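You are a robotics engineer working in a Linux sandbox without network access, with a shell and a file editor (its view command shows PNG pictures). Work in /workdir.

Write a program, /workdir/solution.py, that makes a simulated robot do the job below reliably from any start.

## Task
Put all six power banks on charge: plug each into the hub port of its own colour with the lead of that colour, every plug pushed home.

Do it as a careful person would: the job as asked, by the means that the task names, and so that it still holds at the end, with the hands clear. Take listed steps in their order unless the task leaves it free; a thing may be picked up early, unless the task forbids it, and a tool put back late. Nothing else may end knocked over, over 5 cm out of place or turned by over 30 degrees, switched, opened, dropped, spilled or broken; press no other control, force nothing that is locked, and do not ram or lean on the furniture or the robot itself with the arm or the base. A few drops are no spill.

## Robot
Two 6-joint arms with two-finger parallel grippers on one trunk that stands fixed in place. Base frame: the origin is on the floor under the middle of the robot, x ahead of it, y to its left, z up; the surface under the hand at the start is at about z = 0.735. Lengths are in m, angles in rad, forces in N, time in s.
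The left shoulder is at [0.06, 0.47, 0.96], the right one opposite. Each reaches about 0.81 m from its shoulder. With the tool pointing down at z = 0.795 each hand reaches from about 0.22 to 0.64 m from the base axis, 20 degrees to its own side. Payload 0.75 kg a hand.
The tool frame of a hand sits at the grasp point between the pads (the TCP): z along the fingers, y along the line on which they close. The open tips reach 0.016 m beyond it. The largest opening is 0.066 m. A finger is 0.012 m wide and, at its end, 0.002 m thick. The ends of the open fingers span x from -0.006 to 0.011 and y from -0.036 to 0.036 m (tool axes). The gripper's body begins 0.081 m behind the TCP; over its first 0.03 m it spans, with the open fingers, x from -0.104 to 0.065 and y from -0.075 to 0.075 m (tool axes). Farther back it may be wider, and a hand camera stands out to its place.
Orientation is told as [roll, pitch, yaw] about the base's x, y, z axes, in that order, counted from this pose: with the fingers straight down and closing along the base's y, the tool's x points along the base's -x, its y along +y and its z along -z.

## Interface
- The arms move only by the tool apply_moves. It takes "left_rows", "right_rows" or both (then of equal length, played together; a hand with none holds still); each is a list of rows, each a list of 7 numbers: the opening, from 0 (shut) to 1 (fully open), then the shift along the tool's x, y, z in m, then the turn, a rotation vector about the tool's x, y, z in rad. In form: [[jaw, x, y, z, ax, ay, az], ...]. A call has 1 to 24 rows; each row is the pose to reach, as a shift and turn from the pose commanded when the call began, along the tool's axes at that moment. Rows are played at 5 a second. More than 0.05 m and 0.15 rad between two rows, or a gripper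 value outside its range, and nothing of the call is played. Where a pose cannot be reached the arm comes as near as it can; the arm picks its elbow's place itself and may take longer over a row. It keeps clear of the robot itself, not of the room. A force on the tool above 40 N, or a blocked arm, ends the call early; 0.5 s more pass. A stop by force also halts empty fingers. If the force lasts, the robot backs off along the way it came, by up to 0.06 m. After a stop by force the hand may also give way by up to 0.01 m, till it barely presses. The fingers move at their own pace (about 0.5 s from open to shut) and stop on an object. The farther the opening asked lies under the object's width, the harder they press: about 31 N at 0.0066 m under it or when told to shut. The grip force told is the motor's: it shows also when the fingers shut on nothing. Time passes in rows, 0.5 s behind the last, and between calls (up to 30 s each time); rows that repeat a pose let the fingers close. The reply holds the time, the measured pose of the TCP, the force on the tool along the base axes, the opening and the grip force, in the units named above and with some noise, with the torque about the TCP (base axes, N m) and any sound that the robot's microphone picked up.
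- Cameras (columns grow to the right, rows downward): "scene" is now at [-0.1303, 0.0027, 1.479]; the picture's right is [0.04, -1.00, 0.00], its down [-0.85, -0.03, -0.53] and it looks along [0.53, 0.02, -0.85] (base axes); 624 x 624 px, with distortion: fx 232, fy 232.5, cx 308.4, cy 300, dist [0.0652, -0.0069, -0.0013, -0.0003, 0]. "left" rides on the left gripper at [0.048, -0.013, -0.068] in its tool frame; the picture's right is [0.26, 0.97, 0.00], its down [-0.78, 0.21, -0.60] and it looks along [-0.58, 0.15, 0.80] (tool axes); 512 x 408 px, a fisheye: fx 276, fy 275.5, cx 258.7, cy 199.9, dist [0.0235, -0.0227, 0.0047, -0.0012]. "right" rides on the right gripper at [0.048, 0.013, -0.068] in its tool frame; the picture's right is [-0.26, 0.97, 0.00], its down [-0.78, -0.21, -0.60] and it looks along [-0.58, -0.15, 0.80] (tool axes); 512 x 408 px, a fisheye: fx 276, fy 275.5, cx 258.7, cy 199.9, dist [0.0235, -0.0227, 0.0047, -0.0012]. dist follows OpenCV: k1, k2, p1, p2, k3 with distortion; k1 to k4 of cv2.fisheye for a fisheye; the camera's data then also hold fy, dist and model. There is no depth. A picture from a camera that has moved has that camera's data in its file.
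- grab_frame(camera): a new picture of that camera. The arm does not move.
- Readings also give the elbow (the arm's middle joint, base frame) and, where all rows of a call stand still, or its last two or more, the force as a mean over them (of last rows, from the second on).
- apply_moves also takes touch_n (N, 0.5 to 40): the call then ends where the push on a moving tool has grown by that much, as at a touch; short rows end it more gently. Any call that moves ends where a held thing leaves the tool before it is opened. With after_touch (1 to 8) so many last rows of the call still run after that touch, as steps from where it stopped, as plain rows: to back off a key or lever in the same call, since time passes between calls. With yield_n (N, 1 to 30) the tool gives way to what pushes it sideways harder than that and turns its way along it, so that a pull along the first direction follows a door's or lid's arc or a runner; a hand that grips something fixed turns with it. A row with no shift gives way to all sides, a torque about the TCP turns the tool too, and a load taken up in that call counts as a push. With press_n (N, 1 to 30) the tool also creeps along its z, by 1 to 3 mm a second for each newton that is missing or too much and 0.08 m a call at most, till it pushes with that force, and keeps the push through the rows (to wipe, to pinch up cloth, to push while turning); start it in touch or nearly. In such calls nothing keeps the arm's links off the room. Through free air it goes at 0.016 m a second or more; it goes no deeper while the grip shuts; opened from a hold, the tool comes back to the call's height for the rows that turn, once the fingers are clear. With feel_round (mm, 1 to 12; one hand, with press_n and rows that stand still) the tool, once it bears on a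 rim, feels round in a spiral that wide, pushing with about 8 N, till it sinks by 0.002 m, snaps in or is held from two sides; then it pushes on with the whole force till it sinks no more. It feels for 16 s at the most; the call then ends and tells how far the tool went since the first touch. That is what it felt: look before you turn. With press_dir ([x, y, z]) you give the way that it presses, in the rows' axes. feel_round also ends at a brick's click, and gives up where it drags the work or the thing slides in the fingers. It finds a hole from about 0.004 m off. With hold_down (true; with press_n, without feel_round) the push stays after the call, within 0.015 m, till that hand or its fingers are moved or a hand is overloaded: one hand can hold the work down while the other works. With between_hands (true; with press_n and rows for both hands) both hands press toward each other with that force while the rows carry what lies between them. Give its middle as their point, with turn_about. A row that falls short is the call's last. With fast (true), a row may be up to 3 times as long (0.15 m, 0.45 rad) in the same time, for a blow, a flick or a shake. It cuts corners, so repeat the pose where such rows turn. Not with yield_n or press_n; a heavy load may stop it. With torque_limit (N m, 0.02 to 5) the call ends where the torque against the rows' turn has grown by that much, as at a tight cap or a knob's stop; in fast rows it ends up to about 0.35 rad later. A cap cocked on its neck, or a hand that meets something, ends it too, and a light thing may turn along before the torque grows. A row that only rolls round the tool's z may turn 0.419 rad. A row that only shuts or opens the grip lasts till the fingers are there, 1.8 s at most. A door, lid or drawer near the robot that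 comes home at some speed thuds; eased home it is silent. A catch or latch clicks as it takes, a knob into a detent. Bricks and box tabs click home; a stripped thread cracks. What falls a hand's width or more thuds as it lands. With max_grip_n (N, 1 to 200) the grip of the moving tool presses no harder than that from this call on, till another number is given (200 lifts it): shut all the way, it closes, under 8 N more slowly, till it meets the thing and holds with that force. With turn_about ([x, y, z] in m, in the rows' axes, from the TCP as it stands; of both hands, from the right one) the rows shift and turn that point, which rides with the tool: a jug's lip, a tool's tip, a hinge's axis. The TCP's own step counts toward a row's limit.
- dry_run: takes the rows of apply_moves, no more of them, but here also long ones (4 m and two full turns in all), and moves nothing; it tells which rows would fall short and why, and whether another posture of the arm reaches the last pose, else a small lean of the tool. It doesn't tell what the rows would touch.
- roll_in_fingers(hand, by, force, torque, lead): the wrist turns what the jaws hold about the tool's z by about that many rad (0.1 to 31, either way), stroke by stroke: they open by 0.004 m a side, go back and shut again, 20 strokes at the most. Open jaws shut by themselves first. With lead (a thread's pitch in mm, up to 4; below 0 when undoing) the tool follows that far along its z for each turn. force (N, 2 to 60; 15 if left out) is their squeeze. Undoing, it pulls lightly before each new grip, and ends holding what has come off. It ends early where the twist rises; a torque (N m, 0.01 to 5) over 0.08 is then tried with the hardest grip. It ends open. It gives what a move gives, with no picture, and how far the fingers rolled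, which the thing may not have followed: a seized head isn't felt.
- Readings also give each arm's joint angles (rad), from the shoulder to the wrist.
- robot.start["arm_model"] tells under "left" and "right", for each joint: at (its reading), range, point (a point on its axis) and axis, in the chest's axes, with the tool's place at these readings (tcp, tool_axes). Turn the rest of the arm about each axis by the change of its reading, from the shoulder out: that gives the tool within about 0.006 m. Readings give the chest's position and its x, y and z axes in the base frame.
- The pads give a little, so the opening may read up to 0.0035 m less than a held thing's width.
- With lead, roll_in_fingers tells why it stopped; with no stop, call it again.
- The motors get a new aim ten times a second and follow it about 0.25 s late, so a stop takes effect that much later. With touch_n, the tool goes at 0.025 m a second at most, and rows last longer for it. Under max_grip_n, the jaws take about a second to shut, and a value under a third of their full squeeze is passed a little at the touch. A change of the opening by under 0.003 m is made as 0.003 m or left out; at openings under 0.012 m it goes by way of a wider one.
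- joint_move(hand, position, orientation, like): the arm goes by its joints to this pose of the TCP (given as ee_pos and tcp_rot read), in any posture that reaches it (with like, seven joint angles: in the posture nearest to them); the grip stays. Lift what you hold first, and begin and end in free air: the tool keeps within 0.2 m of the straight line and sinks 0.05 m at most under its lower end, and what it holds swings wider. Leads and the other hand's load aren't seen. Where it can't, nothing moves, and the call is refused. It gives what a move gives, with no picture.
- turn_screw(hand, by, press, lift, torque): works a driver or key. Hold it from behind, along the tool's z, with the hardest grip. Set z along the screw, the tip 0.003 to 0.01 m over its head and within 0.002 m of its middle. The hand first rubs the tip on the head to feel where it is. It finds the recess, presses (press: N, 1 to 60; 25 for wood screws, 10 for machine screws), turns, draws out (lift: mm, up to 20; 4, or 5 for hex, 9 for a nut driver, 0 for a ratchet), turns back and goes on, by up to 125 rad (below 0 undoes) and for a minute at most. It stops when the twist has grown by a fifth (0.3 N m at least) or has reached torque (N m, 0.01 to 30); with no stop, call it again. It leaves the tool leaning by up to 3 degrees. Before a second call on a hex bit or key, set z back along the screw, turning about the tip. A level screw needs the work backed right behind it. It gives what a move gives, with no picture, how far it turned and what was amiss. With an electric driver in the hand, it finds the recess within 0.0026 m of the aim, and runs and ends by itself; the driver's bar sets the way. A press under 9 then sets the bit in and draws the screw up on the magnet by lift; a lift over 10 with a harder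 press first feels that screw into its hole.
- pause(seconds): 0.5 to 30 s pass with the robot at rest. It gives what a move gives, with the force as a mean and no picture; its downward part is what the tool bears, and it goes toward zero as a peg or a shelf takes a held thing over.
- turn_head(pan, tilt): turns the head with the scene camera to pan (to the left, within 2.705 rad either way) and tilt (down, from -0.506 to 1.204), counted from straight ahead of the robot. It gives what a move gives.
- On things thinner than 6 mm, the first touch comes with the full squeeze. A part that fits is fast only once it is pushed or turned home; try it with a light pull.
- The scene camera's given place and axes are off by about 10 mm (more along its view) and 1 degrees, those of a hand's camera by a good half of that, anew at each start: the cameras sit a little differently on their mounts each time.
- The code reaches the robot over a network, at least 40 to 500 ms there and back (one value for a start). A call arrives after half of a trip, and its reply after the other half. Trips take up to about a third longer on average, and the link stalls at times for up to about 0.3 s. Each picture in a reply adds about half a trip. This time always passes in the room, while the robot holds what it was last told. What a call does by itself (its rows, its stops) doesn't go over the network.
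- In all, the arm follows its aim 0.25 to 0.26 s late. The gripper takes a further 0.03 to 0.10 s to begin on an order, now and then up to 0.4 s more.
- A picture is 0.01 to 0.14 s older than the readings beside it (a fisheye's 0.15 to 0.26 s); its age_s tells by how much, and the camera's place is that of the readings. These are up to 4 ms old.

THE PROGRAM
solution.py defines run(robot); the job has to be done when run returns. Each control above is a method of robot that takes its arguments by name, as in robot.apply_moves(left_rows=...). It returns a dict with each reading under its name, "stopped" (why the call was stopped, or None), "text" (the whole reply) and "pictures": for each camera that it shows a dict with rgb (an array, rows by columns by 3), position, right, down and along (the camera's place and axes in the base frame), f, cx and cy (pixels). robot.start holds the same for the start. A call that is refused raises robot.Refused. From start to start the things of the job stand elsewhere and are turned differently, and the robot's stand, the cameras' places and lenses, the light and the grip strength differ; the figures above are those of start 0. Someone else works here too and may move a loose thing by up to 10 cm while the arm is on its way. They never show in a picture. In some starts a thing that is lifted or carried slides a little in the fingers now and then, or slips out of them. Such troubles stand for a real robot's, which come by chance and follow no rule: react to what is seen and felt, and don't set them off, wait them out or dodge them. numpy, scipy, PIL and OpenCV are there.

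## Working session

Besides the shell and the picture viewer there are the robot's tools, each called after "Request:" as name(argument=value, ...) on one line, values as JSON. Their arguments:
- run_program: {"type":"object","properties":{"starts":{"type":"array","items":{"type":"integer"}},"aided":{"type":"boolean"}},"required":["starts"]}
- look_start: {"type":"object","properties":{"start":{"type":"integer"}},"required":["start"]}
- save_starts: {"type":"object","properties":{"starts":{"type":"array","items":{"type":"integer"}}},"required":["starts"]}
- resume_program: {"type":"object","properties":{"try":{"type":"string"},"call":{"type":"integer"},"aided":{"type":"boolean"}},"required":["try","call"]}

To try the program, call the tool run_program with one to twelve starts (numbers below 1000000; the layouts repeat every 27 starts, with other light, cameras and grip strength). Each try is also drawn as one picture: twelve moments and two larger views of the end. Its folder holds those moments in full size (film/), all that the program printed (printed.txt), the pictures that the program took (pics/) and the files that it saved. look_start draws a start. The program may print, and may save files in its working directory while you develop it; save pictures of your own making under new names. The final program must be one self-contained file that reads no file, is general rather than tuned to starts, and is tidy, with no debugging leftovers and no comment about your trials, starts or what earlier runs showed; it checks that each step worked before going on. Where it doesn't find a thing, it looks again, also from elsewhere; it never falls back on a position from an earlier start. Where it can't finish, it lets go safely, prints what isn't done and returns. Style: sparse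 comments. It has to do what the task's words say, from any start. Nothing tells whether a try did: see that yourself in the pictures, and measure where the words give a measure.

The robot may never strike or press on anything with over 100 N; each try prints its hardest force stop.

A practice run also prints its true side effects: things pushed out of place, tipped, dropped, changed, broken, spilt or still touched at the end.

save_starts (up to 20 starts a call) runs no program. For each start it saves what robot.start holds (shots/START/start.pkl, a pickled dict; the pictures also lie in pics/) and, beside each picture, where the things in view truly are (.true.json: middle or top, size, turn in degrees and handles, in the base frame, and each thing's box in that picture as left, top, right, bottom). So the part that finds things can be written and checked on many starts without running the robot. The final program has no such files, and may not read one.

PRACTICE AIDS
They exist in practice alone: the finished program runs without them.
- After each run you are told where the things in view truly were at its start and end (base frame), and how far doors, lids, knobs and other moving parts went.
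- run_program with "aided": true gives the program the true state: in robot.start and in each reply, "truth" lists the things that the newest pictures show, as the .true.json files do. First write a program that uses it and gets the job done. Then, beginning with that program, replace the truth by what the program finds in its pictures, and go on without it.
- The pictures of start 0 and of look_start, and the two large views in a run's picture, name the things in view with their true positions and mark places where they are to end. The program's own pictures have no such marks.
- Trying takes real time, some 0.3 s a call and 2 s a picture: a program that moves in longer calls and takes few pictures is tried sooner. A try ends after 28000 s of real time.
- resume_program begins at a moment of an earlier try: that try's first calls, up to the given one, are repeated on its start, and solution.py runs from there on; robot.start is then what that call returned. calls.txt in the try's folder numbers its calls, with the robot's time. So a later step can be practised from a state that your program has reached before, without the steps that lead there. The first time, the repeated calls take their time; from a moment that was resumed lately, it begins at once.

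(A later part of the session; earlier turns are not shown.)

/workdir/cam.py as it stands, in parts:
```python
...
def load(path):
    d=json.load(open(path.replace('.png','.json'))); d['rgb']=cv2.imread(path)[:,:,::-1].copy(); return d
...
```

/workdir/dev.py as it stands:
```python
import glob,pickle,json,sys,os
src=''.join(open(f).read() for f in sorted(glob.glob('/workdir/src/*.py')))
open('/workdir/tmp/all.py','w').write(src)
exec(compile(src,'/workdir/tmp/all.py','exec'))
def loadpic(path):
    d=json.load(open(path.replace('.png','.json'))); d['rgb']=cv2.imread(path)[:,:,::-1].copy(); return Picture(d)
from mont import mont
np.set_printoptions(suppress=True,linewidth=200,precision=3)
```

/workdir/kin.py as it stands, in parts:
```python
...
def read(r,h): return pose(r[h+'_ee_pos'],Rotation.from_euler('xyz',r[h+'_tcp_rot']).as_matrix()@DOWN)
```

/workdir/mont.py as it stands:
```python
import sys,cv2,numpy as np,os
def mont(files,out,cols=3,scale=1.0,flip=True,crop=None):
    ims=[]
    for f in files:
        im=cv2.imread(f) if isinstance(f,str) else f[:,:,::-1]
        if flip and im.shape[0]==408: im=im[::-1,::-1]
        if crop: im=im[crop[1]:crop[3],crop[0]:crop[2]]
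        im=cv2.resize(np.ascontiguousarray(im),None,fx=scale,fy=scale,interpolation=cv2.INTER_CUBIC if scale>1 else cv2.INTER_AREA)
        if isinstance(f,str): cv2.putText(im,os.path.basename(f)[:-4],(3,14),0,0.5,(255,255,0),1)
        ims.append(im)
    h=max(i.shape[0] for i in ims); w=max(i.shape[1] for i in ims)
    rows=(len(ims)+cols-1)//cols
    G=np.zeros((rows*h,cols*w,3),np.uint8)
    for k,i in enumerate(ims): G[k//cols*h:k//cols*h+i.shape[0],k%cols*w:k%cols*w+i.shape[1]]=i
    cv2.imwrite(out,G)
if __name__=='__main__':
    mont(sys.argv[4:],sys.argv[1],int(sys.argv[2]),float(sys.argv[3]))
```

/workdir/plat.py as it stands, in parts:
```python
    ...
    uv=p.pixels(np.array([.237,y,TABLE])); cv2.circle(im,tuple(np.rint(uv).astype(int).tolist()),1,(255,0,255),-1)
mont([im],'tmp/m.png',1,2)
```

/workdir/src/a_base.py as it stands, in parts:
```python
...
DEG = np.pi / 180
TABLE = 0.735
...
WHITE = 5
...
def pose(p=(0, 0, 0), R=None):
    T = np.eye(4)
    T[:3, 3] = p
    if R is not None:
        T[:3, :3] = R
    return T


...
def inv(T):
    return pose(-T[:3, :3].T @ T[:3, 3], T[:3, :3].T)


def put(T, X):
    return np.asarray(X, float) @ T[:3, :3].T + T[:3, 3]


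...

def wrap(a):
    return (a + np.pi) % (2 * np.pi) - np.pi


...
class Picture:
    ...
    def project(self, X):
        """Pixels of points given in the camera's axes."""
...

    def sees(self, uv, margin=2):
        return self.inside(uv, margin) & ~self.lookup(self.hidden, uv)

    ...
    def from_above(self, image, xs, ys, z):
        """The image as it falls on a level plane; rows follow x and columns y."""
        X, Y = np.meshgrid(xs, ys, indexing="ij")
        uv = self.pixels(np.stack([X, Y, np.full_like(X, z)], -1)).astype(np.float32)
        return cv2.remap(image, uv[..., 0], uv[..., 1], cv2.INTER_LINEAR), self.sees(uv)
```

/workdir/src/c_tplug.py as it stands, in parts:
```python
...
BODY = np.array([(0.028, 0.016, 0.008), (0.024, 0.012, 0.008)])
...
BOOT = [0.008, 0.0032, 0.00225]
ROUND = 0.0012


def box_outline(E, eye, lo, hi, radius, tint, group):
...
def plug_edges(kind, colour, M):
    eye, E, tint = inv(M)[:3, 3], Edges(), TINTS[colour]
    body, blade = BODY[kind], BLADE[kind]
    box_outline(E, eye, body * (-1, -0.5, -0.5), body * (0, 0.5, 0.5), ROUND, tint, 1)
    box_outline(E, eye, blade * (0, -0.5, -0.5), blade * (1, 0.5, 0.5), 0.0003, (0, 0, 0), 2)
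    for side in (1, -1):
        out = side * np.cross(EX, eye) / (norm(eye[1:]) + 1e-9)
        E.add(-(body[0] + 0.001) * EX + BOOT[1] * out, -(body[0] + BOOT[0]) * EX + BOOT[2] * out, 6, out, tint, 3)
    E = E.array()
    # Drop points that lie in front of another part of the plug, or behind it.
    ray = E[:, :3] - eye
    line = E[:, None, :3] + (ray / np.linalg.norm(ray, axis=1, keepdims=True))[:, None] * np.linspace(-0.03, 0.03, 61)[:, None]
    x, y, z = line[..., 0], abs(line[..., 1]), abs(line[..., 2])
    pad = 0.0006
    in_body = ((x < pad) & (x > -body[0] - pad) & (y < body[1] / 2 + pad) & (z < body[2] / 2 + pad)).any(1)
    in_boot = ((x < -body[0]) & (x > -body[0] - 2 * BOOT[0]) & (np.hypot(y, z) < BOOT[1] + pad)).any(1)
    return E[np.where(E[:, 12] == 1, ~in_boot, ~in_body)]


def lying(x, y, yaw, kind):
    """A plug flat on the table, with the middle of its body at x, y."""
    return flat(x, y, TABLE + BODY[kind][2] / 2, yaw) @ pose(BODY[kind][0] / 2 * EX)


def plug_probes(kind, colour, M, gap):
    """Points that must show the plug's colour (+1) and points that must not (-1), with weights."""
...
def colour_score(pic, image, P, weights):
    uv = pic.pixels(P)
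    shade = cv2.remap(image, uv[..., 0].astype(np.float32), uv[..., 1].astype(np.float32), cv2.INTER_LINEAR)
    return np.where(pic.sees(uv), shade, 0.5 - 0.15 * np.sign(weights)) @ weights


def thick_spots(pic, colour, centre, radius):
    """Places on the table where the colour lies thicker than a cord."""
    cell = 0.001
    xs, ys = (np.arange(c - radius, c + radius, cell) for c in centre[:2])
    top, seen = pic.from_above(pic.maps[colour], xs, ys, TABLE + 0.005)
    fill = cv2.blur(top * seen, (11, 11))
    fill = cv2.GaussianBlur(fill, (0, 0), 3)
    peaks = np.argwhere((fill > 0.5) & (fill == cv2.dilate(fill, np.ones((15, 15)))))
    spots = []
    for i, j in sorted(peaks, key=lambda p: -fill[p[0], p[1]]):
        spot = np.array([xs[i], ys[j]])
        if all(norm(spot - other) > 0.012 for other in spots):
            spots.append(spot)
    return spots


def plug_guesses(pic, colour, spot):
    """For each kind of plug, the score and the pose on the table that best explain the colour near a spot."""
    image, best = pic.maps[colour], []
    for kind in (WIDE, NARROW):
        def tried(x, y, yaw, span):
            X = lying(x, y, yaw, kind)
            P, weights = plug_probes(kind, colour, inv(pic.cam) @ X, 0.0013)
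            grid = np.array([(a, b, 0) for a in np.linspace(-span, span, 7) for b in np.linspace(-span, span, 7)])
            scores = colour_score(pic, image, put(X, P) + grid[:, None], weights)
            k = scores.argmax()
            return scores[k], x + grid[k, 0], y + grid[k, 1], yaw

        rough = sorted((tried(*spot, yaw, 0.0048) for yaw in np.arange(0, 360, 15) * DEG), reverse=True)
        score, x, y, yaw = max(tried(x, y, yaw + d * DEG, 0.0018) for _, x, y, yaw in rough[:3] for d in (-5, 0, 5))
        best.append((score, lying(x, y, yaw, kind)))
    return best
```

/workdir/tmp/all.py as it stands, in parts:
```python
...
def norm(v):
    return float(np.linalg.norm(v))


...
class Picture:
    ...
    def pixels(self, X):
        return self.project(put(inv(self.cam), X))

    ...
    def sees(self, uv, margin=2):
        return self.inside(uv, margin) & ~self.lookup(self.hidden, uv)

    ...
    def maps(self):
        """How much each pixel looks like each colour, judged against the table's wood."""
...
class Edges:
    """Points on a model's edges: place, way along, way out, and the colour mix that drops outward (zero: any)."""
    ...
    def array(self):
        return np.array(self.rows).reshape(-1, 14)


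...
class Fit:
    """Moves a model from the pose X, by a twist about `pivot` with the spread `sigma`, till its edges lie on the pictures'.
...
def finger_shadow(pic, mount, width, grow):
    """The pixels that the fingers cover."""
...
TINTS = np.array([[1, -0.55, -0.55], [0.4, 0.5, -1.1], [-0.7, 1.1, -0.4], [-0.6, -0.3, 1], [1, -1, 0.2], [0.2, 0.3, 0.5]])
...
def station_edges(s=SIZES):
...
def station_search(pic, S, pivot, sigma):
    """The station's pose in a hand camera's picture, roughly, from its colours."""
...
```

Request:
run_program(starts=[2,5,7,10,12,19,22,25], aided=true)

```text
start 2: the program ran to its end; ended at 63 s after 43 calls; force stops 0; side effects: none; picture: runs/020_start2/film.png
truly, at the start (base frame, m): short red lead middle [0.353, 0.172, 0.737]; wide red plug middle [0.428, 0.212, 0.739], turned -76.0 degrees; narrow red plug middle [0.439, 0.174, 0.739], turned -76.0 degrees; short yellow lead middle [0.288, 0.146, 0.738]; wide yellow plug middle [0.368, 0.128, 0.74], turned -117.0 degrees; narrow yellow plug middle [0.359, 0.092, 0.739], turned -118.0 degrees; short green lead middle [0.356, 0.264, 0.737]; wide green plug middle [0.413, 0.328, 0.739], turned -55.0 degrees; narrow green plug middle [0.436, 0.295, 0.739], turned -55.0 degrees; short blue lead middle [0.389, -0.501, 0.737]; wide blue plug middle [0.474, -0.495, 0.739], turned -100.0 degrees; narrow blue plug middle [0.468, -0.534, 0.739], turned -100.0 degrees; short pink lead middle [0.272, -0.614, 0.737]; wide pink plug middle [0.349, -0.576, 0.739], turned -78.0 degrees; narrow pink plug middle [0.358, -0.615, 0.739], turned -78.0 degrees; short white lead middle [0.401, -0.407, 0.737]
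truly, at the end (base frame, m): short red lead middle [0.353, 0.172, 0.737]; wide red plug middle [0.428, 0.212, 0.739], turned -76.0 degrees; narrow red plug middle [0.439, 0.174, 0.739], turned -76.0 degrees; short yellow lead middle [0.288, 0.146, 0.738]; wide yellow plug middle [0.368, 0.128, 0.74], turned -117.0 degrees; narrow yellow plug middle [0.359, 0.092, 0.739], turned -118.0 degrees; short green lead middle [0.356, 0.264, 0.737]; wide green plug middle [0.413, 0.328, 0.739], turned -55.0 degrees; narrow green plug middle [0.436, 0.295, 0.739], turned -55.0 degrees; short blue lead middle [0.389, -0.501, 0.737]; wide blue plug middle [0.474, -0.495, 0.739], turned -100.0 degrees; narrow blue plug middle [0.468, -0.534, 0.739], turned -100.0 degrees; short pink lead middle [0.272, -0.614, 0.737]; wide pink plug middle [0.349, -0.576, 0.739], turned -78.0 degrees; narrow pink plug middle [0.358, -0.615, 0.739], turned -78.0 degrees; short white lead middle [0.401, -0.407, 0.737]
afar 0.91 [ 337. -129.  735.] [0.  0.  0.5]
left 1.00 217 [ 359.3 -138.2  734.9] [-2.   2.4  6. ]
right 1.00 222 [ 357.3 -139.5  741.9] [ 2.4  0.4 -1.6]
S [ 351.6 -140.3  735. ] [0.  0.  1.1] 0.004330288446885877
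bias [ 0.  -2.2  3.3] [ 2.  -2.4 -4.9]
bias [-0.   2.2 -1.4] [-2.4 -0.4  2.7]

start 5: the program ran to its end; ended at 53 s after 43 calls; force stops 0; side effects: none; picture: runs/020_start5/film.png
truly, at the start (base frame, m): short red lead middle [0.527, 0.306, 0.737]; wide red plug middle [0.596, 0.321, 0.739], turned -67.0 degrees; narrow red plug middle [0.612, 0.284, 0.739], turned -67.0 degrees; short yellow lead middle [0.397, 0.25, 0.737]; wide yellow plug middle [0.472, 0.289, 0.739], turned -76.0 degrees; narrow yellow plug middle [0.483, 0.251, 0.739], turned -76.0 degrees; short green lead middle [0.487, 0.439, 0.737]; wide green plug middle [0.55, 0.497, 0.739], turned -61.0 degrees; narrow green plug middle [0.57, 0.462, 0.739], turned -61.0 degrees; short blue lead middle [0.573, -0.293, 0.738]; wide blue plug middle [0.622, -0.224, 0.739], turned -50.0 degrees; narrow blue plug middle [0.651, -0.254, 0.739], turned -50.0 degrees; short pink lead middle [0.525, -0.31, 0.737]; wide pink plug middle [0.606, -0.338, 0.74], turned -124.0 degrees; narrow pink plug middle [0.583, -0.373, 0.739], turned -124.0 degrees; short white lead middle [0.369, -0.295, 0.737]
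truly, at the end (base frame, m): short red lead middle [0.527, 0.306, 0.737]; wide red plug middle [0.596, 0.321, 0.739], turned -67.0 degrees; narrow red plug middle [0.612, 0.284, 0.739], turned -67.0 degrees; short yellow lead middle [0.397, 0.25, 0.737]; wide yellow plug middle [0.472, 0.289, 0.739], turned -76.0 degrees; narrow yellow plug middle [0.483, 0.251, 0.739], turned -76.0 degrees; short green lead middle [0.487, 0.439, 0.737]; wide green plug middle [0.55, 0.497, 0.739], turned -61.0 degrees; narrow green plug middle [0.57, 0.462, 0.739], turned -61.0 degrees; short blue lead middle [0.573, -0.293, 0.738]; wide blue plug middle [0.622, -0.224, 0.739], turned -50.0 degrees; narrow blue plug middle [0.651, -0.254, 0.739], turned -50.0 degrees; short pink lead middle [0.525, -0.31, 0.737]; wide pink plug middle [0.606, -0.338, 0.74], turned -124.0 degrees; narrow pink plug middle [0.583, -0.373, 0.739], turned -124.0 degrees; short white lead middle [0.369, -0.295, 0.737]
afar 0.96 [454. -18. 735.] [ 0.   0.  12.5]
left 1.00 208 [448.1   1.8 733.4] [ 1.8  0.  10.5]
right 0.99 168 [449.3  -3.9 737.3] [ 0.5  0.8 12.9]
S [452.8  -2.6 735. ] [ 0.   0.  12.2] 0.004407954340611531
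bias [ 0.5 -2.2 -2.4] [-1.8 -0.2  1.7]
bias [-0.5  2.2 -1.1] [-0.4 -0.8 -0.7]

start 7: the program ran to its end; ended at 55 s after 43 calls; force stops 0; side effects: none; picture: runs/020_start7/film.png
truly, at the start (base frame, m): short red lead middle [0.412, 0.268, 0.737]; wide red plug middle [0.478, 0.313, 0.739], turned -58.0 degrees; narrow red plug middle [0.5, 0.279, 0.739], turned -58.0 degrees; short yellow lead middle [0.339, 0.163, 0.737]; wide yellow plug middle [0.394, 0.229, 0.739], turned -53.0 degrees; narrow yellow plug middle [0.419, 0.197, 0.739], turned -53.0 degrees; short green lead middle [0.495, 0.264, 0.74]; wide green plug middle [0.567, 0.291, 0.739], turned -71.0 degrees; narrow green plug middle [0.581, 0.253, 0.739], turned -71.0 degrees; short blue lead middle [0.5, -0.295, 0.737]; wide blue plug middle [0.584, -0.279, 0.739], turned -94.0 degrees; narrow blue plug middle [0.582, -0.319, 0.739], turned -94.0 degrees; short pink lead middle [0.47, -0.451, 0.737]; wide pink plug middle [0.553, -0.429, 0.739], turned -89.0 degrees; narrow pink plug middle [0.554, -0.469, 0.739], turned -89.0 degrees; short white lead middle [0.301, -0.346, 0.737]
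truly, at the end (base frame, m): short red lead middle [0.412, 0.268, 0.737]; wide red plug middle [0.478, 0.313, 0.739], turned -58.0 degrees; narrow red plug middle [0.5, 0.279, 0.739], turned -58.0 degrees; short yellow lead middle [0.339, 0.163, 0.737]; wide yellow plug middle [0.394, 0.229, 0.739], turned -53.0 degrees; narrow yellow plug middle [0.419, 0.197, 0.739], turned -53.0 degrees; short green lead middle [0.495, 0.264, 0.74]; wide green plug middle [0.567, 0.291, 0.739], turned -71.0 degrees; narrow green plug middle [0.581, 0.253, 0.739], turned -71.0 degrees; short blue lead middle [0.5, -0.295, 0.737]; wide blue plug middle [0.584, -0.279, 0.739], turned -94.0 degrees; narrow blue plug middle [0.582, -0.319, 0.739], turned -94.0 degrees; short pink lead middle [0.47, -0.451, 0.737]; wide pink plug middle [0.553, -0.429, 0.739], turned -89.0 degrees; narrow pink plug middle [0.554, -0.469, 0.739], turned -89.0 degrees; short white lead middle [0.301, -0.346, 0.737]
afar 0.88 [415. -39. 735.] [0.  0.  0.5]
left 0.99 175 [400.6 -46.  735.1] [0.1 0.1 2.1]
right 0.99 126 [397.2 -57.3 730.9] [-1.6  1.   3.6]
S [401.9 -50.  735. ] [0.  0.  2.5] 0.007648655789042613
bias [ 0.  -3.8 -0.5] [-0.1 -0.1  0.4]
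bias [-0.   3.8  0. ] [ 1.7 -0.9 -1.2]

start 10: the program ran to its end; ended at 50 s after 43 calls; force stops 0; side effects: none; picture: runs/020_start10/film.png
truly, at the start (base frame, m): short red lead middle [0.311, 0.322, 0.737]; wide red plug middle [0.389, 0.358, 0.739], turned -79.0 degrees; narrow red plug middle [0.397, 0.319, 0.739], turned -79.0 degrees; short yellow lead middle [0.243, 0.179, 0.736]; wide yellow plug middle [0.304, 0.239, 0.739], turned -59.0 degrees; narrow yellow plug middle [0.325, 0.205, 0.739], turned -59.0 degrees; short green lead middle [0.496, 0.357, 0.737]; wide green plug middle [0.555, 0.419, 0.739], turned -57.0 degrees; narrow green plug middle [0.577, 0.386, 0.739], turned -57.0 degrees; short blue lead middle [0.444, -0.364, 0.737]; wide blue plug middle [0.52, -0.325, 0.739], turned -76.0 degrees; narrow blue plug middle [0.53, -0.364, 0.739], turned -76.0 degrees; short pink lead middle [0.342, -0.428, 0.737]; wide pink plug middle [0.427, -0.437, 0.739], turned -110.0 degrees; narrow pink plug middle [0.414, -0.475, 0.739], turned -110.0 degrees; short white lead middle [0.465, -0.176, 0.737]
truly, at the end (base frame, m): short red lead middle [0.311, 0.322, 0.737]; wide red plug middle [0.389, 0.358, 0.739], turned -79.0 degrees; narrow red plug middle [0.397, 0.319, 0.739], turned -79.0 degrees; short yellow lead middle [0.243, 0.179, 0.736]; wide yellow plug middle [0.304, 0.239, 0.739], turned -59.0 degrees; narrow yellow plug middle [0.325, 0.205, 0.739], turned -59.0 degrees; short green lead middle [0.496, 0.357, 0.737]; wide green plug middle [0.555, 0.419, 0.739], turned -57.0 degrees; narrow green plug middle [0.577, 0.386, 0.739], turned -57.0 degrees; short blue lead middle [0.444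, -0.364, 0.737]; wide blue plug middle [0.52, -0.325, 0.739], turned -76.0 degrees; narrow blue plug middle [0.53, -0.364, 0.739], turned -76.0 degrees; short pink lead middle [0.342, -0.428, 0.737]; wide pink plug middle [0.427, -0.437, 0.739], turned -110.0 degrees; narrow pink plug middle [0.414, -0.475, 0.739], turned -110.0 degrees; short white lead middle [0.465, -0.176, 0.737]
afar 0.98 [472.  42. 735.] [ 0.  0. -1.]
left 0.99 118 [446.3  43.2 727.4] [ 3.2  1.5 -3.7]
right 0.99 224 [461.9  24.  737.4] [ 1.   1.5 -4.5]
S [457.1  29.8 735. ] [ 0.   0.  -0.9] 0.012939558996651779
bias [-0.2 -6.5 -1. ] [-3.2 -1.5  2.8]
bias [ 0.2  6.5 -0.8] [-1.  -1.5  3.7]

start 12: the program ran to its end; ended at 51 s after 43 calls; force stops 0; side effects: none; picture: runs/020_start12/film.png
truly, at the start (base frame, m): short red lead middle [0.493, 0.304, 0.737]; wide red plug middle [0.575, 0.329, 0.739], turned -87.0 degrees; narrow red plug middle [0.578, 0.289, 0.739], turned -87.0 degrees; short yellow lead middle [0.239, 0.293, 0.736]; wide yellow plug middle [0.323, 0.309, 0.739], turned -93.0 degrees; narrow yellow plug middle [0.321, 0.269, 0.739], turned -93.0 degrees; short green lead middle [0.437, 0.418, 0.737]; wide green plug middle [0.52, 0.399, 0.739], turned -117.0 degrees; narrow green plug middle [0.503, 0.363, 0.739], turned -117.0 degrees; short blue lead middle [0.466, -0.238, 0.737]; wide blue plug middle [0.551, -0.243, 0.739], turned -107.0 degrees; narrow blue plug middle [0.54, -0.281, 0.739], turned -107.0 degrees; short pink lead middle [0.3, -0.351, 0.737]; wide pink plug middle [0.383, -0.33, 0.739], turned -90.0 degrees; narrow pink plug middle [0.383, -0.37, 0.739], turned -90.0 degrees; short white lead middle [0.302, -0.073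, 0.737]
truly, at the end (base frame, m): short red lead middle [0.493, 0.304, 0.737]; wide red plug middle [0.575, 0.329, 0.739], turned -87.0 degrees; narrow red plug middle [0.578, 0.289, 0.739], turned -87.0 degrees; short yellow lead middle [0.239, 0.293, 0.736]; wide yellow plug middle [0.323, 0.309, 0.739], turned -93.0 degrees; narrow yellow plug middle [0.321, 0.269, 0.739], turned -93.0 degrees; short green lead middle [0.437, 0.418, 0.737]; wide green plug middle [0.52, 0.399, 0.739], turned -117.0 degrees; narrow green plug middle [0.503, 0.363, 0.739], turned -117.0 degrees; short blue lead middle [0.466, -0.238, 0.737]; wide blue plug middle [0.551, -0.243, 0.739], turned -107.0 degrees; narrow blue plug middle [0.54, -0.281, 0.739], turned -107.0 degrees; short pink lead middle [0.3, -0.351, 0.737]; wide pink plug middle [0.383, -0.33, 0.739], turned -90.0 degrees; narrow pink plug middle [0.383, -0.37, 0.739], turned -90.0 degrees; short white lead middle [0.302, -0.073, 0.737]
afar 0.96 [475.  72. 735.] [ 0.  0. -1.]
left 1.00 220 [476.7  76.2 737.4] [-0.9  0.7  1. ]
right 0.97 186 [479.6  68.6 734.1] [ 0.1  0.4 -2.5]
S [474.8  73.7 735. ] [ 0.   0.  -0.3] 0.007716029746752062
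bias [-0.1 -3.9 -0.4] [ 0.9 -0.7 -1.3]
bias [0.1 3.9 0.9] [-0.1 -0.4  2.2]

start 19: the program ran to its end; ended at 56 s after 43 calls; force stops 0; side effects: none; picture: runs/020_start19/film.png
truly, at the start (base frame, m): short red lead middle [0.491, 0.275, 0.737]; wide red plug middle [0.55, 0.336, 0.739], turned -58.0 degrees; narrow red plug middle [0.572, 0.303, 0.739], turned -58.0 degrees; short yellow lead middle [0.481, 0.193, 0.737]; wide yellow plug middle [0.556, 0.233, 0.739], turned -75.0 degrees; narrow yellow plug middle [0.567, 0.195, 0.739], turned -75.0 degrees; short green lead middle [0.487, 0.446, 0.737]; wide green plug middle [0.572, 0.44, 0.739], turned -108.0 degrees; narrow green plug middle [0.56, 0.402, 0.739], turned -108.0 degrees; short blue lead middle [0.48, -0.244, 0.737]; wide blue plug middle [0.563, -0.264, 0.739], turned -117.0 degrees; narrow blue plug middle [0.546, -0.3, 0.739], turned -117.0 degrees; short pink lead middle [0.249, -0.481, 0.737]; wide pink plug middle [0.325, -0.441, 0.739], turned -76.0 degrees; narrow pink plug middle [0.335, -0.479, 0.739], turned -76.0 degrees; short white lead middle [0.373, -0.35, 0.737]
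truly, at the end (base frame, m): short red lead middle [0.491, 0.275, 0.737]; wide red plug middle [0.55, 0.336, 0.739], turned -58.0 degrees; narrow red plug middle [0.572, 0.303, 0.739], turned -58.0 degrees; short yellow lead middle [0.481, 0.193, 0.737]; wide yellow plug middle [0.556, 0.233, 0.739], turned -75.0 degrees; narrow yellow plug middle [0.567, 0.195, 0.739], turned -75.0 degrees; short green lead middle [0.487, 0.446, 0.737]; wide green plug middle [0.572, 0.44, 0.739], turned -108.0 degrees; narrow green plug middle [0.56, 0.402, 0.739], turned -108.0 degrees; short blue lead middle [0.48, -0.244, 0.737]; wide blue plug middle [0.563, -0.264, 0.739], turned -117.0 degrees; narrow blue plug middle [0.546, -0.3, 0.739], turned -117.0 degrees; short pink lead middle [0.249, -0.481, 0.737]; wide pink plug middle [0.325, -0.441, 0.739], turned -76.0 degrees; narrow pink plug middle [0.335, -0.479, 0.739], turned -76.0 degrees; short white lead middle [0.373, -0.35, 0.737]
afar 0.95 [469. -57. 735.] [0. 0. 5.]
left 0.99 218 [464.6 -40.2 731.5] [ 5.3 -4.   1. ]
right 0.98 189 [466.8 -56.1 733.8] [0.3 2.9 2.3]
S [465.8 -52.6 735. ] [0. 0. 5.] 0.0064360478429906776
bias [ 0.3 -3.2 -6.5] [-5.5  3.8  3.9]
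bias [-0.3  3.2  0.9] [-0.1 -2.9  2.7]

start 22: the program ran to its end; ended at 53 s after 43 calls; force stops 0; side effects: none; picture: runs/020_start22/film.png
truly, at the start (base frame, m): short red lead middle [0.438, 0.259, 0.737]; wide red plug middle [0.523, 0.26, 0.739], turned -103.0 degrees; narrow red plug middle [0.515, 0.221, 0.739], turned -103.0 degrees; short yellow lead middle [0.281, 0.008, 0.737]; wide yellow plug middle [0.355, 0.051, 0.739], turned -74.0 degrees; narrow yellow plug middle [0.367, 0.013, 0.739], turned -74.0 degrees; short green lead middle [0.514, 0.324, 0.737]; wide green plug middle [0.598, 0.309, 0.739], turned -114.0 degrees; narrow green plug middle [0.582, 0.272, 0.739], turned -114.0 degrees; short blue lead middle [0.491, -0.412, 0.738]; wide blue plug middle [0.569, -0.376, 0.739], turned -110.0 degrees; narrow blue plug middle [0.556, -0.414, 0.739], turned -110.0 degrees; short pink lead middle [0.445, -0.523, 0.737]; wide pink plug middle [0.523, -0.487, 0.739], turned -80.0 degrees; narrow pink plug middle [0.531, -0.526, 0.739], turned -80.0 degrees; short white lead middle [0.414, -0.458, 0.737]
truly, at the end (base frame, m): short red lead middle [0.438, 0.259, 0.737]; wide red plug middle [0.523, 0.26, 0.739], turned -103.0 degrees; narrow red plug middle [0.515, 0.221, 0.739], turned -103.0 degrees; short yellow lead middle [0.281, 0.008, 0.737]; wide yellow plug middle [0.355, 0.051, 0.739], turned -74.0 degrees; narrow yellow plug middle [0.367, 0.013, 0.739], turned -74.0 degrees; short green lead middle [0.514, 0.324, 0.737]; wide green plug middle [0.598, 0.309, 0.739], turned -114.0 degrees; narrow green plug middle [0.582, 0.272, 0.739], turned -114.0 degrees; short blue lead middle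 [0.491, -0.412, 0.738]; wide blue plug middle [0.569, -0.376, 0.739], turned -110.0 degrees; narrow blue plug middle [0.556, -0.414, 0.739], turned -110.0 degrees; short pink lead middle [0.445, -0.523, 0.737]; wide pink plug middle [0.523, -0.487, 0.739], turned -80.0 degrees; narrow pink plug middle [0.531, -0.526, 0.739], turned -80.0 degrees; short white lead middle [0.414, -0.458, 0.737]
afar 0.93 [ 433. -126.  735.] [0.  0.  3.5]
left 1.00 216 [ 457.5 -119.5  728.3] [1.4 1.5 4.2]
right 1.00 219 [ 461.4 -132.6  742.8] [ 3.   0.3 -1.6]
S [ 454.4 -131.1  735. ] [0.  0.  1.4] 0.010490061456513766
bias [ 0.3 -5.2  1.3] [-1.4 -1.6 -2.7]
bias [-0.3  5.2 -0.8] [-3.  -0.3  3. ]

start 25: the program ran to its end; ended at 58 s after 43 calls; force stops 0; side effects: none; picture: runs/020_start25/film.png
truly, at the start (base frame, m): short red lead middle [0.55, 0.27, 0.738]; wide red plug middle [0.609, 0.33, 0.739], turned -53.0 degrees; narrow red plug middle [0.633, 0.298, 0.739], turned -53.0 degrees; short yellow lead middle [0.443, 0.254, 0.737]; wide yellow plug middle [0.528, 0.266, 0.739], turned -95.0 degrees; narrow yellow plug middle [0.525, 0.226, 0.739], turned -95.0 degrees; short green lead middle [0.416, 0.374, 0.737]; wide green plug middle [0.502, 0.372, 0.739], turned -105.0 degrees; narrow green plug middle [0.492, 0.333, 0.739], turned -105.0 degrees; short blue lead middle [0.503, -0.307, 0.738]; wide blue plug middle [0.586, -0.28, 0.739], turned -89.0 degrees; narrow blue plug middle [0.587, -0.32, 0.739], turned -89.0 degrees; short pink lead middle [0.494, -0.455, 0.737]; wide pink plug middle [0.562, -0.403, 0.739], turned -66.0 degrees; narrow pink plug middle [0.578, -0.439, 0.739], turned -66.0 degrees; short white lead middle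 [0.439, -0.301, 0.737]
truly, at the end (base frame, m): short red lead middle [0.55, 0.27, 0.738]; wide red plug middle [0.609, 0.33, 0.739], turned -53.0 degrees; narrow red plug middle [0.633, 0.298, 0.739], turned -53.0 degrees; short yellow lead middle [0.443, 0.254, 0.737]; wide yellow plug middle [0.528, 0.266, 0.739], turned -95.0 degrees; narrow yellow plug middle [0.525, 0.226, 0.739], turned -95.0 degrees; short green lead middle [0.416, 0.374, 0.737]; wide green plug middle [0.502, 0.372, 0.739], turned -105.0 degrees; narrow green plug middle [0.492, 0.333, 0.739], turned -105.0 degrees; short blue lead middle [0.503, -0.307, 0.738]; wide blue plug middle [0.586, -0.28, 0.739], turned -89.0 degrees; narrow blue plug middle [0.587, -0.32, 0.739], turned -89.0 degrees; short pink lead middle [0.494, -0.455, 0.737]; wide pink plug middle [0.562, -0.403, 0.739], turned -66.0 degrees; narrow pink plug middle [0.578, -0.439, 0.739], turned -66.0 degrees; short white lead middle [0.439, -0.301, 0.737]
afar 0.89 [412. -21. 735.] [  0.   0. -10.]
left 1.00 214 [434.5 -31.3 733.4] [  1.1  -0.1 -10.9]
right 1.00 206 [447.9 -39.8 734.9] [ -1.7  -1.3 -10. ]
S [441.6 -32.6 735. ] [ 0.   0.  -8.3] 0.0009691271622908615
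bias [-0.1 -0.5 -1.3] [-1.1  0.2  2.7]
bias [ 0.1  0.5 -2.1] [1.8 1.2 1.7]
```

```bash
cd /workdir; cat >> dev.py <<'EOF'
def topic(d):
    p=Picture(dict(rgb=d['rgb'],f=d['lens'][0][0],fy=d['lens'][0][1],cx=d['lens'][1][0],cy=d['lens'][1][1],dist=d['lens'][2],model='fisheye',position=d['cam'][:3,3],right=d['cam'][:3,0],down=d['cam'][:3,1],along=d['cam'][:3,2]))
    if d.get('mount') is not None: p.hidden=finger_shadow(p,d['mount'],d['width'],2)
    return p
EOF
cat > w0.py <<'EOF'
from dev import *
ims=[]
for s in (2,5,7,10,12,19,22,25):
    D=[d for d in pickle.load(open(f'runs/020_start{s}/shots.pkl','rb')) if d['tag']=='sv' and d['hand']=='right']
    T=[t for d in D for t in d['truth'] if t['name']=='wide white plug']
    best=None
    for d in D:
        p=topic(d); uv=p.pixels(np.array(T[0]['centre']))
        if p.sees(uv,30):
            dist=norm(p.cam[:3,3]-T[0]['centre'])
            if best is None or dist<best[0]: best=(dist,p,uv)
    p,uv=best[1:]; ims.append(p.rgb.astype(np.uint8))
    ims.append(np.repeat((255*p.maps[5])[...,None],3,2).astype(np.uint8))
mont(ims,'tmp/m.png',4,.75)
EOF
python3 w0.py
```

```text
Traceback (most recent call last):
  File "/workdir/w0.py", line 8, in <module>
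    p=topic(d); uv=p.pixels(np.array(T[0]['centre']))
                                     ~^^^
IndexError: list index out of range
```

View /workdir/tmp/m.png

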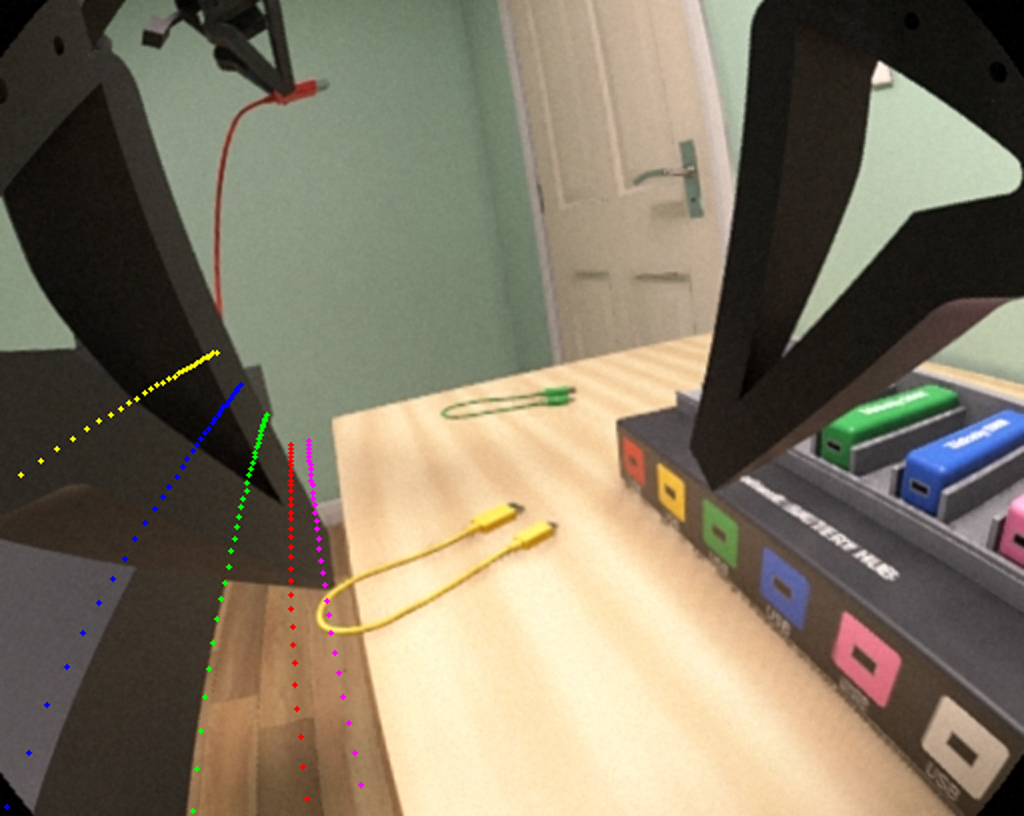

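```bash
cd /workdir; sed -i "s/T=\[t for d in D for t in d\['truth'\] if t\['name'\]=='wide white plug'\]/T=[dict(centre=np.array(t['centre'])+(.08,0,0)) for d in D for t in d['truth'] if t['name']=='short white lead']/" w0.py; python3 w0.py
```

```text
(no output)
```

View /workdir/tmp/m.png

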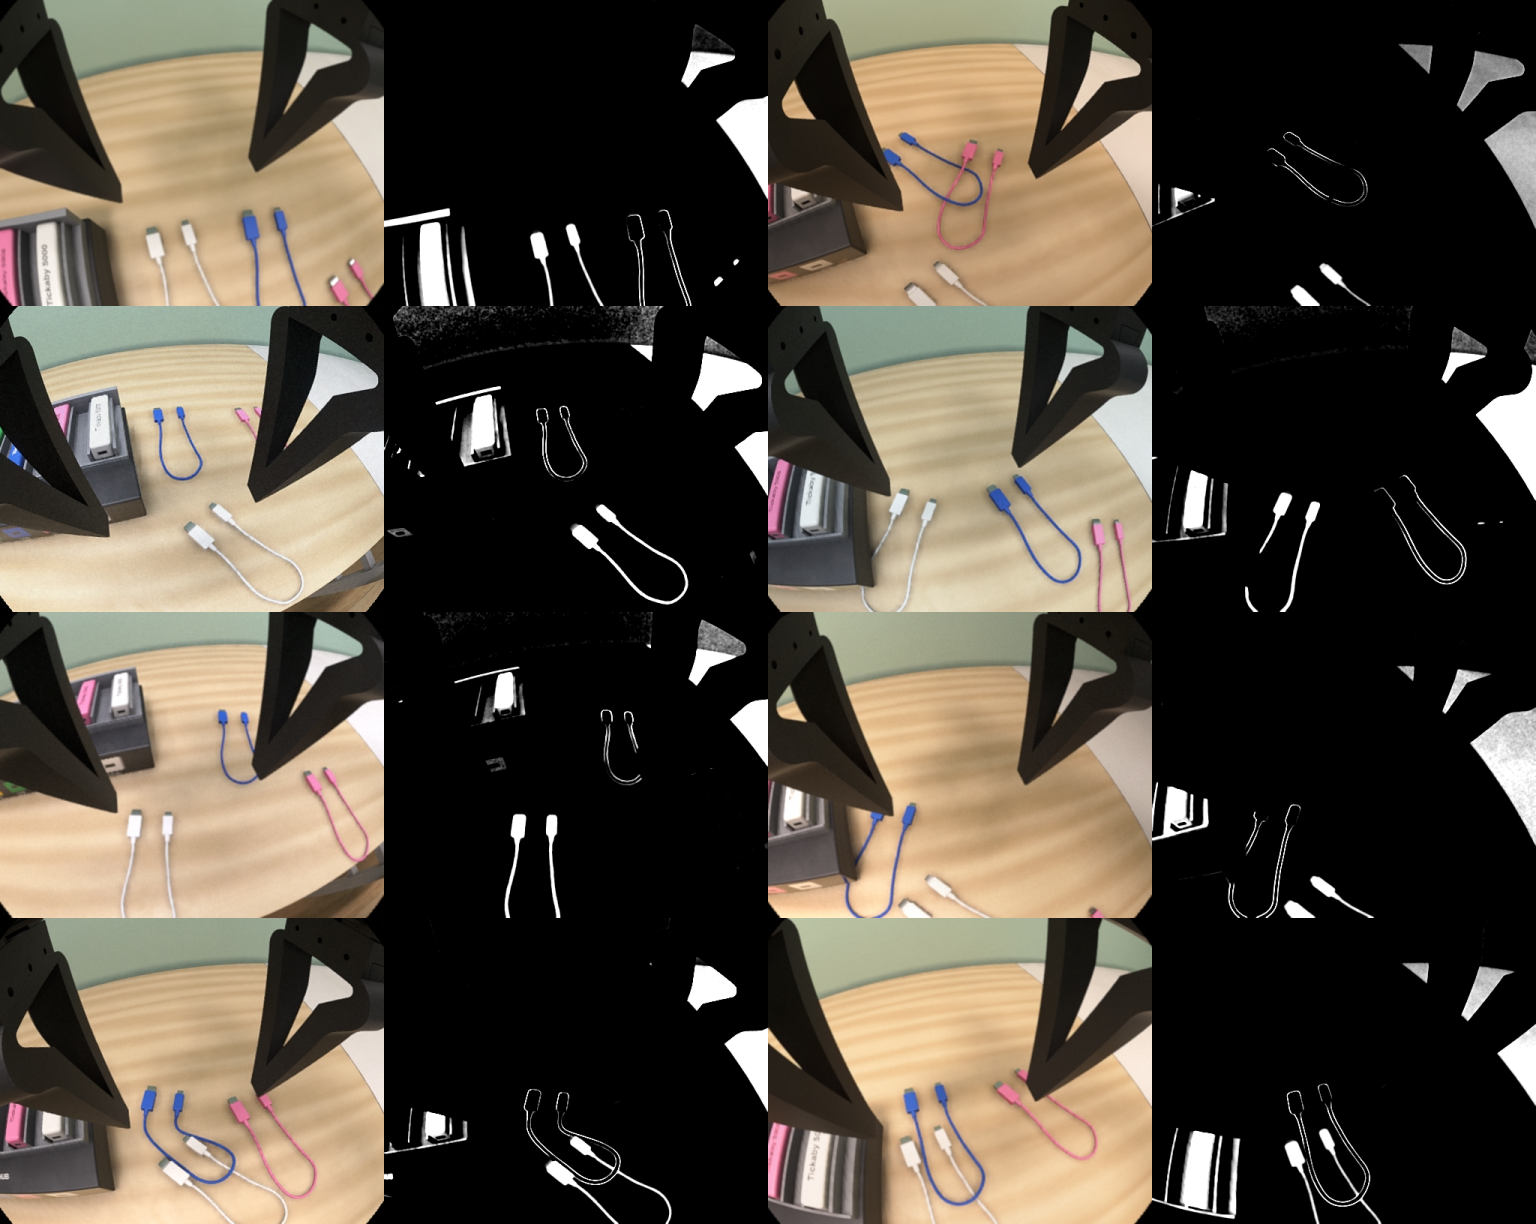

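```bash
cd /workdir; python3 - <<'EOF'
import re
s=open('src/c_tplug.py').read()
s=s.replace("eye, E, tint = inv(M)[:3, 3], Edges(), TINTS[colour]","eye, E, tint = inv(M)[:3, 3], Edges(), PLUG_TINTS[colour]")
s=s.replace("ROUND = 0.0012\n","ROUND = 0.0012\nPLUG_TINTS = np.r_[TINTS[:WHITE], [[-0.9, 0.1, 1.2]]]\n")
i=s.index("def thick_spots")
s=s[:i]+'''def thick_spots(pic, colour, centre, radius):
    """Places on the table where the colour lies thicker than a cord."""
    cell = 0.001
    xs, ys = (np.arange(c - radius, c + radius, cell) for c in centre[:2])
    top, seen = pic.from_above(pic.maps[colour], xs, ys, TABLE + 0.005)
    top = top * seen
    fill = cv2.GaussianBlur(cv2.blur(top, (11, 11)), (0, 0), 3)
    broad = cv2.dilate(cv2.blur(top, (35, 35)), np.ones((25, 25))) > 0.9
    spots = []
    for i, j in sorted(np.argwhere((fill > 0.45) & ~broad & (fill == cv2.dilate(fill, np.ones((15, 15))))), key=lambda p: -fill[p[0], p[1]]):
        spot = np.array([xs[i], ys[j]])
        if all(norm(spot - other) > 0.012 for other in spots):
            spots.append(spot)
    return spots[:5]


def plug_guess(pic, colour, kind, spot):
    """The score and the pose on the table that best explain the colour near a spot."""
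    def tried(x, y, yaw, span):
        X = lying(x, y, yaw, kind)
        P, weights = plug_probes(kind, colour, inv(pic.cam) @ X, 0.0013)
        grid = np.array([(a, b, 0) for a in np.linspace(-span, span, 7) for b in np.linspace(-span, span, 7)])
        scores = colour_score(pic, pic.maps[colour], put(X, P) + grid[:, None], weights)
        k = scores.argmax()
        return scores[k], x + grid[k, 0], y + grid[k, 1], yaw

    rough = sorted((tried(*spot, yaw, 0.0048) for yaw in np.arange(0, 360, 15) * DEG), reverse=True)
    score, x, y, yaw = max(tried(x, y, yaw + d * DEG, 0.0018) for _, x, y, yaw in rough[:3] for d in (-5, 0, 5))
    return score, lying(x, y, yaw, kind)


def fit_plug(pic, colour, kind, X, sigma, start=None, reaches=(6, 4, 3, 2, 1.5)):
    views = [(pic, pic.cam, lambda M: plug_edges(kind, colour, M))]
    return Fit(views, X, X @ pose((-0.6 * BODY[kind][0], 0, 0)), np.array(sigma), reaches, start=start, groups=3, grow=0.25)
'''
open('src/c_tplug.py','w').write(s)
s=open('src/a_base.py').read()
s=s.replace('''    def sees(self, uv, margin=2):''','''    def outline(self, corners, grow=0):
        """The pixels that a convex body covers."""
        t = np.linspace(0, 1, 9)[:, None, None, None]
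        P = put(inv(self.cam), (corners[:, None] * t + corners[None] * (1 - t)).reshape(-1, 3))
        mask = np.zeros((self.h, self.w), np.uint8)
        P = P[P[:, 2] > 0.002]
        if len(P):
            cv2.fillConvexPoly(mask, cv2.convexHull(np.rint(8 * self.project(P)).astype(np.int32)), 1, shift=3)
        return cv2.dilate(mask, cv2.getStructuringElement(cv2.MORPH_ELLIPSE, (2 * grow + 1,) * 2)) > 0

    def sees(self, uv, margin=2):''')
s=s.replace('''def wrap(a):''','''def corners(lo, hi):
    return np.array([(x, y, z) for x in (lo[0], hi[0]) for y in (lo[1], hi[1]) for z in (lo[2], hi[2])])


def wrap(a):''')
open('src/a_base.py','w').write(s)
EOF
cat > t_hub.py <<'EOF'
from dev import *
ims=[]
for s,h,i in ((10,'right',1),(12,'left',1),(2,'right',2)):
    A=pickle.load(open(f'runs/020_start{s}/shots.pkl','rb')); S=A[-1]['S']
    d=[d for d in A if d['tag']=='sv' and d['hand']==h][i]; p=topic(d)
    piv=pose(p.cam[:3,3]); sig=np.r_[.01,.01,.01,.03,.03,.03]; E=station_edges()
    f=Fit([(p,p.cam,lambda M:E)],S,piv,sig,(8,5,3,2,1.5),start=station_search(p,S,piv,sig)[0],groups=13,grow=.5); print(f.share,f.count)
    im=cv2.resize(p.rgb.astype(np.uint8),None,fx=2,fy=2,interpolation=cv2.INTER_CUBIC)
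    for lo,hi,c in (((0,-.185,0),(.16,.185,.056),(0,255,0)),((.043,-.178,.056),(.16,.178,.09),(255,0,0))):
        C=corners(lo,hi)
        for a in C:
            for b in C:
                if (a!=b).sum()==1:
                    for t in np.linspace(0,1,15): cv2.circle(im,tuple(np.rint(2*p.pixels(put(f.pose,a+t*(b-a)))+.5).astype(int).tolist()),1,c,-1)
    im=im[::-1,::-1]; ims.append(im[200:,:512] if h=='right' else im[200:,512:])
mont(ims,'tmp/m.png',3,1)
EOF
python3 t_hub.py
```

```text
0.7647058823529411 65
0.7857142857142857 88
0.0 0
```

View /workdir/tmp/m.png

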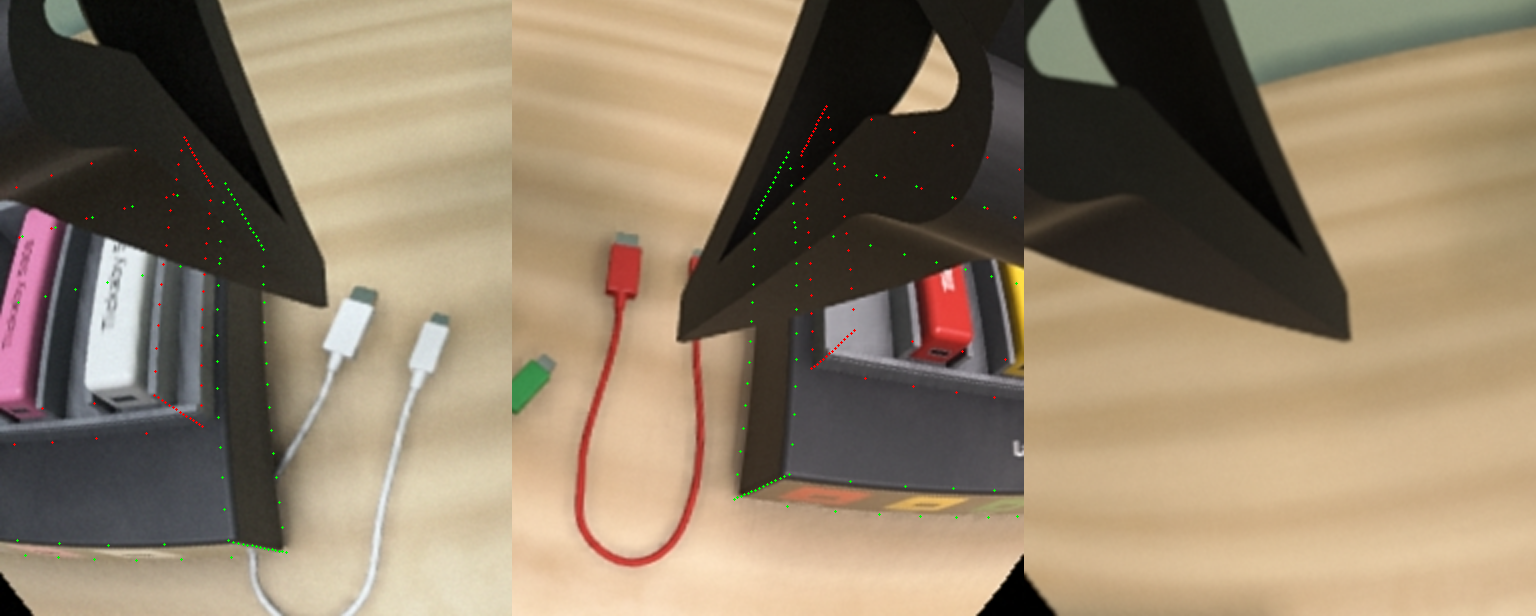

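```bash
cd /workdir; grep -rhoE "[^'\"]*(commanded pose|out of reach|stopped)[^'\"]*" runs/*/printed.txt | sed -E 's/[0-9]+(\.[0-9]+)?/N/g' | sort | uniq -c | sort -rn | head -12 | cut -c1-420
```

```text
      4 stopped in row N (left hand): the force on the tool passed its limit at N N (the readings are from after the stop); the commanded pose is now the measured one
      4 right hand out of reach, approached as far as the arm can: row N (row N: the arm can
      3 stopped
      2 stopped in row N (left hand): it sank and bears again, or is held from two sides; the commanded pose is now the measured one
      2 right hand out of reach, approached as far as the arm can: row N (row N: the arm would meet the robot
      2 left hand out of reach, approached as far as the arm can: row N (row N: joint N at its end (N is at the shoulder); short by N m and N rad)
      1 stopped in row N (left hand): the force on the tool changed by as much as was asked; the commanded pose now lies on the row
      1 left hand out of reach, approached as far as the arm can: row N (row N: the arm would meet the robot
      1 left hand out of reach, approached as far as the arm can: row N (row N: the arm is stretched; short by N m and N rad)
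      1 left cmd [N N N ] err mm [ N -N  N] rot [-N -N  N] F [-N, N, N] stop stopped in row N (left hand): the force on the tool changed by as much as was asked; the commanded pose now lies on the row
```

```bash
cd /workdir; grep -rhE "would meet the robot|now lies on the row|is stretched" runs/*/printed.txt | cut -c1-700 | head -6
```

```text
left cmd [0.5273 0.3759 0.744 ] err mm [ 3.5 -1.2  8.1] rot [-0.47 -0.24  0.18] F [-6.3, 0.6, 1.0] stop stopped in row 10 (left hand): the force on the tool changed by as much as was asked; the commanded pose now lies on the row's line, as far along as the tool got pics [] t 9.8
stopped in row 10 (left hand): the force on the tool changed by as much as was asked; the commanded pose now lies on the row's line, as far along as the tool got
left hand out of reach, approached as far as the arm can: row 5 (row 5: the arm is stretched; short by 0.023 m and 0.035 rad)
{'stopped': None, 'text': 'left hand would fall short: row 1 (row 1: the arm is stretched; short by 0.099 m and 0.0 rad; no clear posture reaches the last pose from here)', 'left hand would fall short': 'row 1 (row 1: the arm is stretched; short by 0.099 m and 0.0 rad; no clear posture reaches the last pose from here)', 'pictures': {}}
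["left hand out of reach, approached as far as the arm can: row 2 (row 2: the arm would meet the robot's body; short by 0.006 m and 0.105 rad)"]
["right hand out of reach, approached as far as the arm can: row 3 (row 3: the arm would meet the robot's body; short by 0.006 m and 0.0 rad)"]
```

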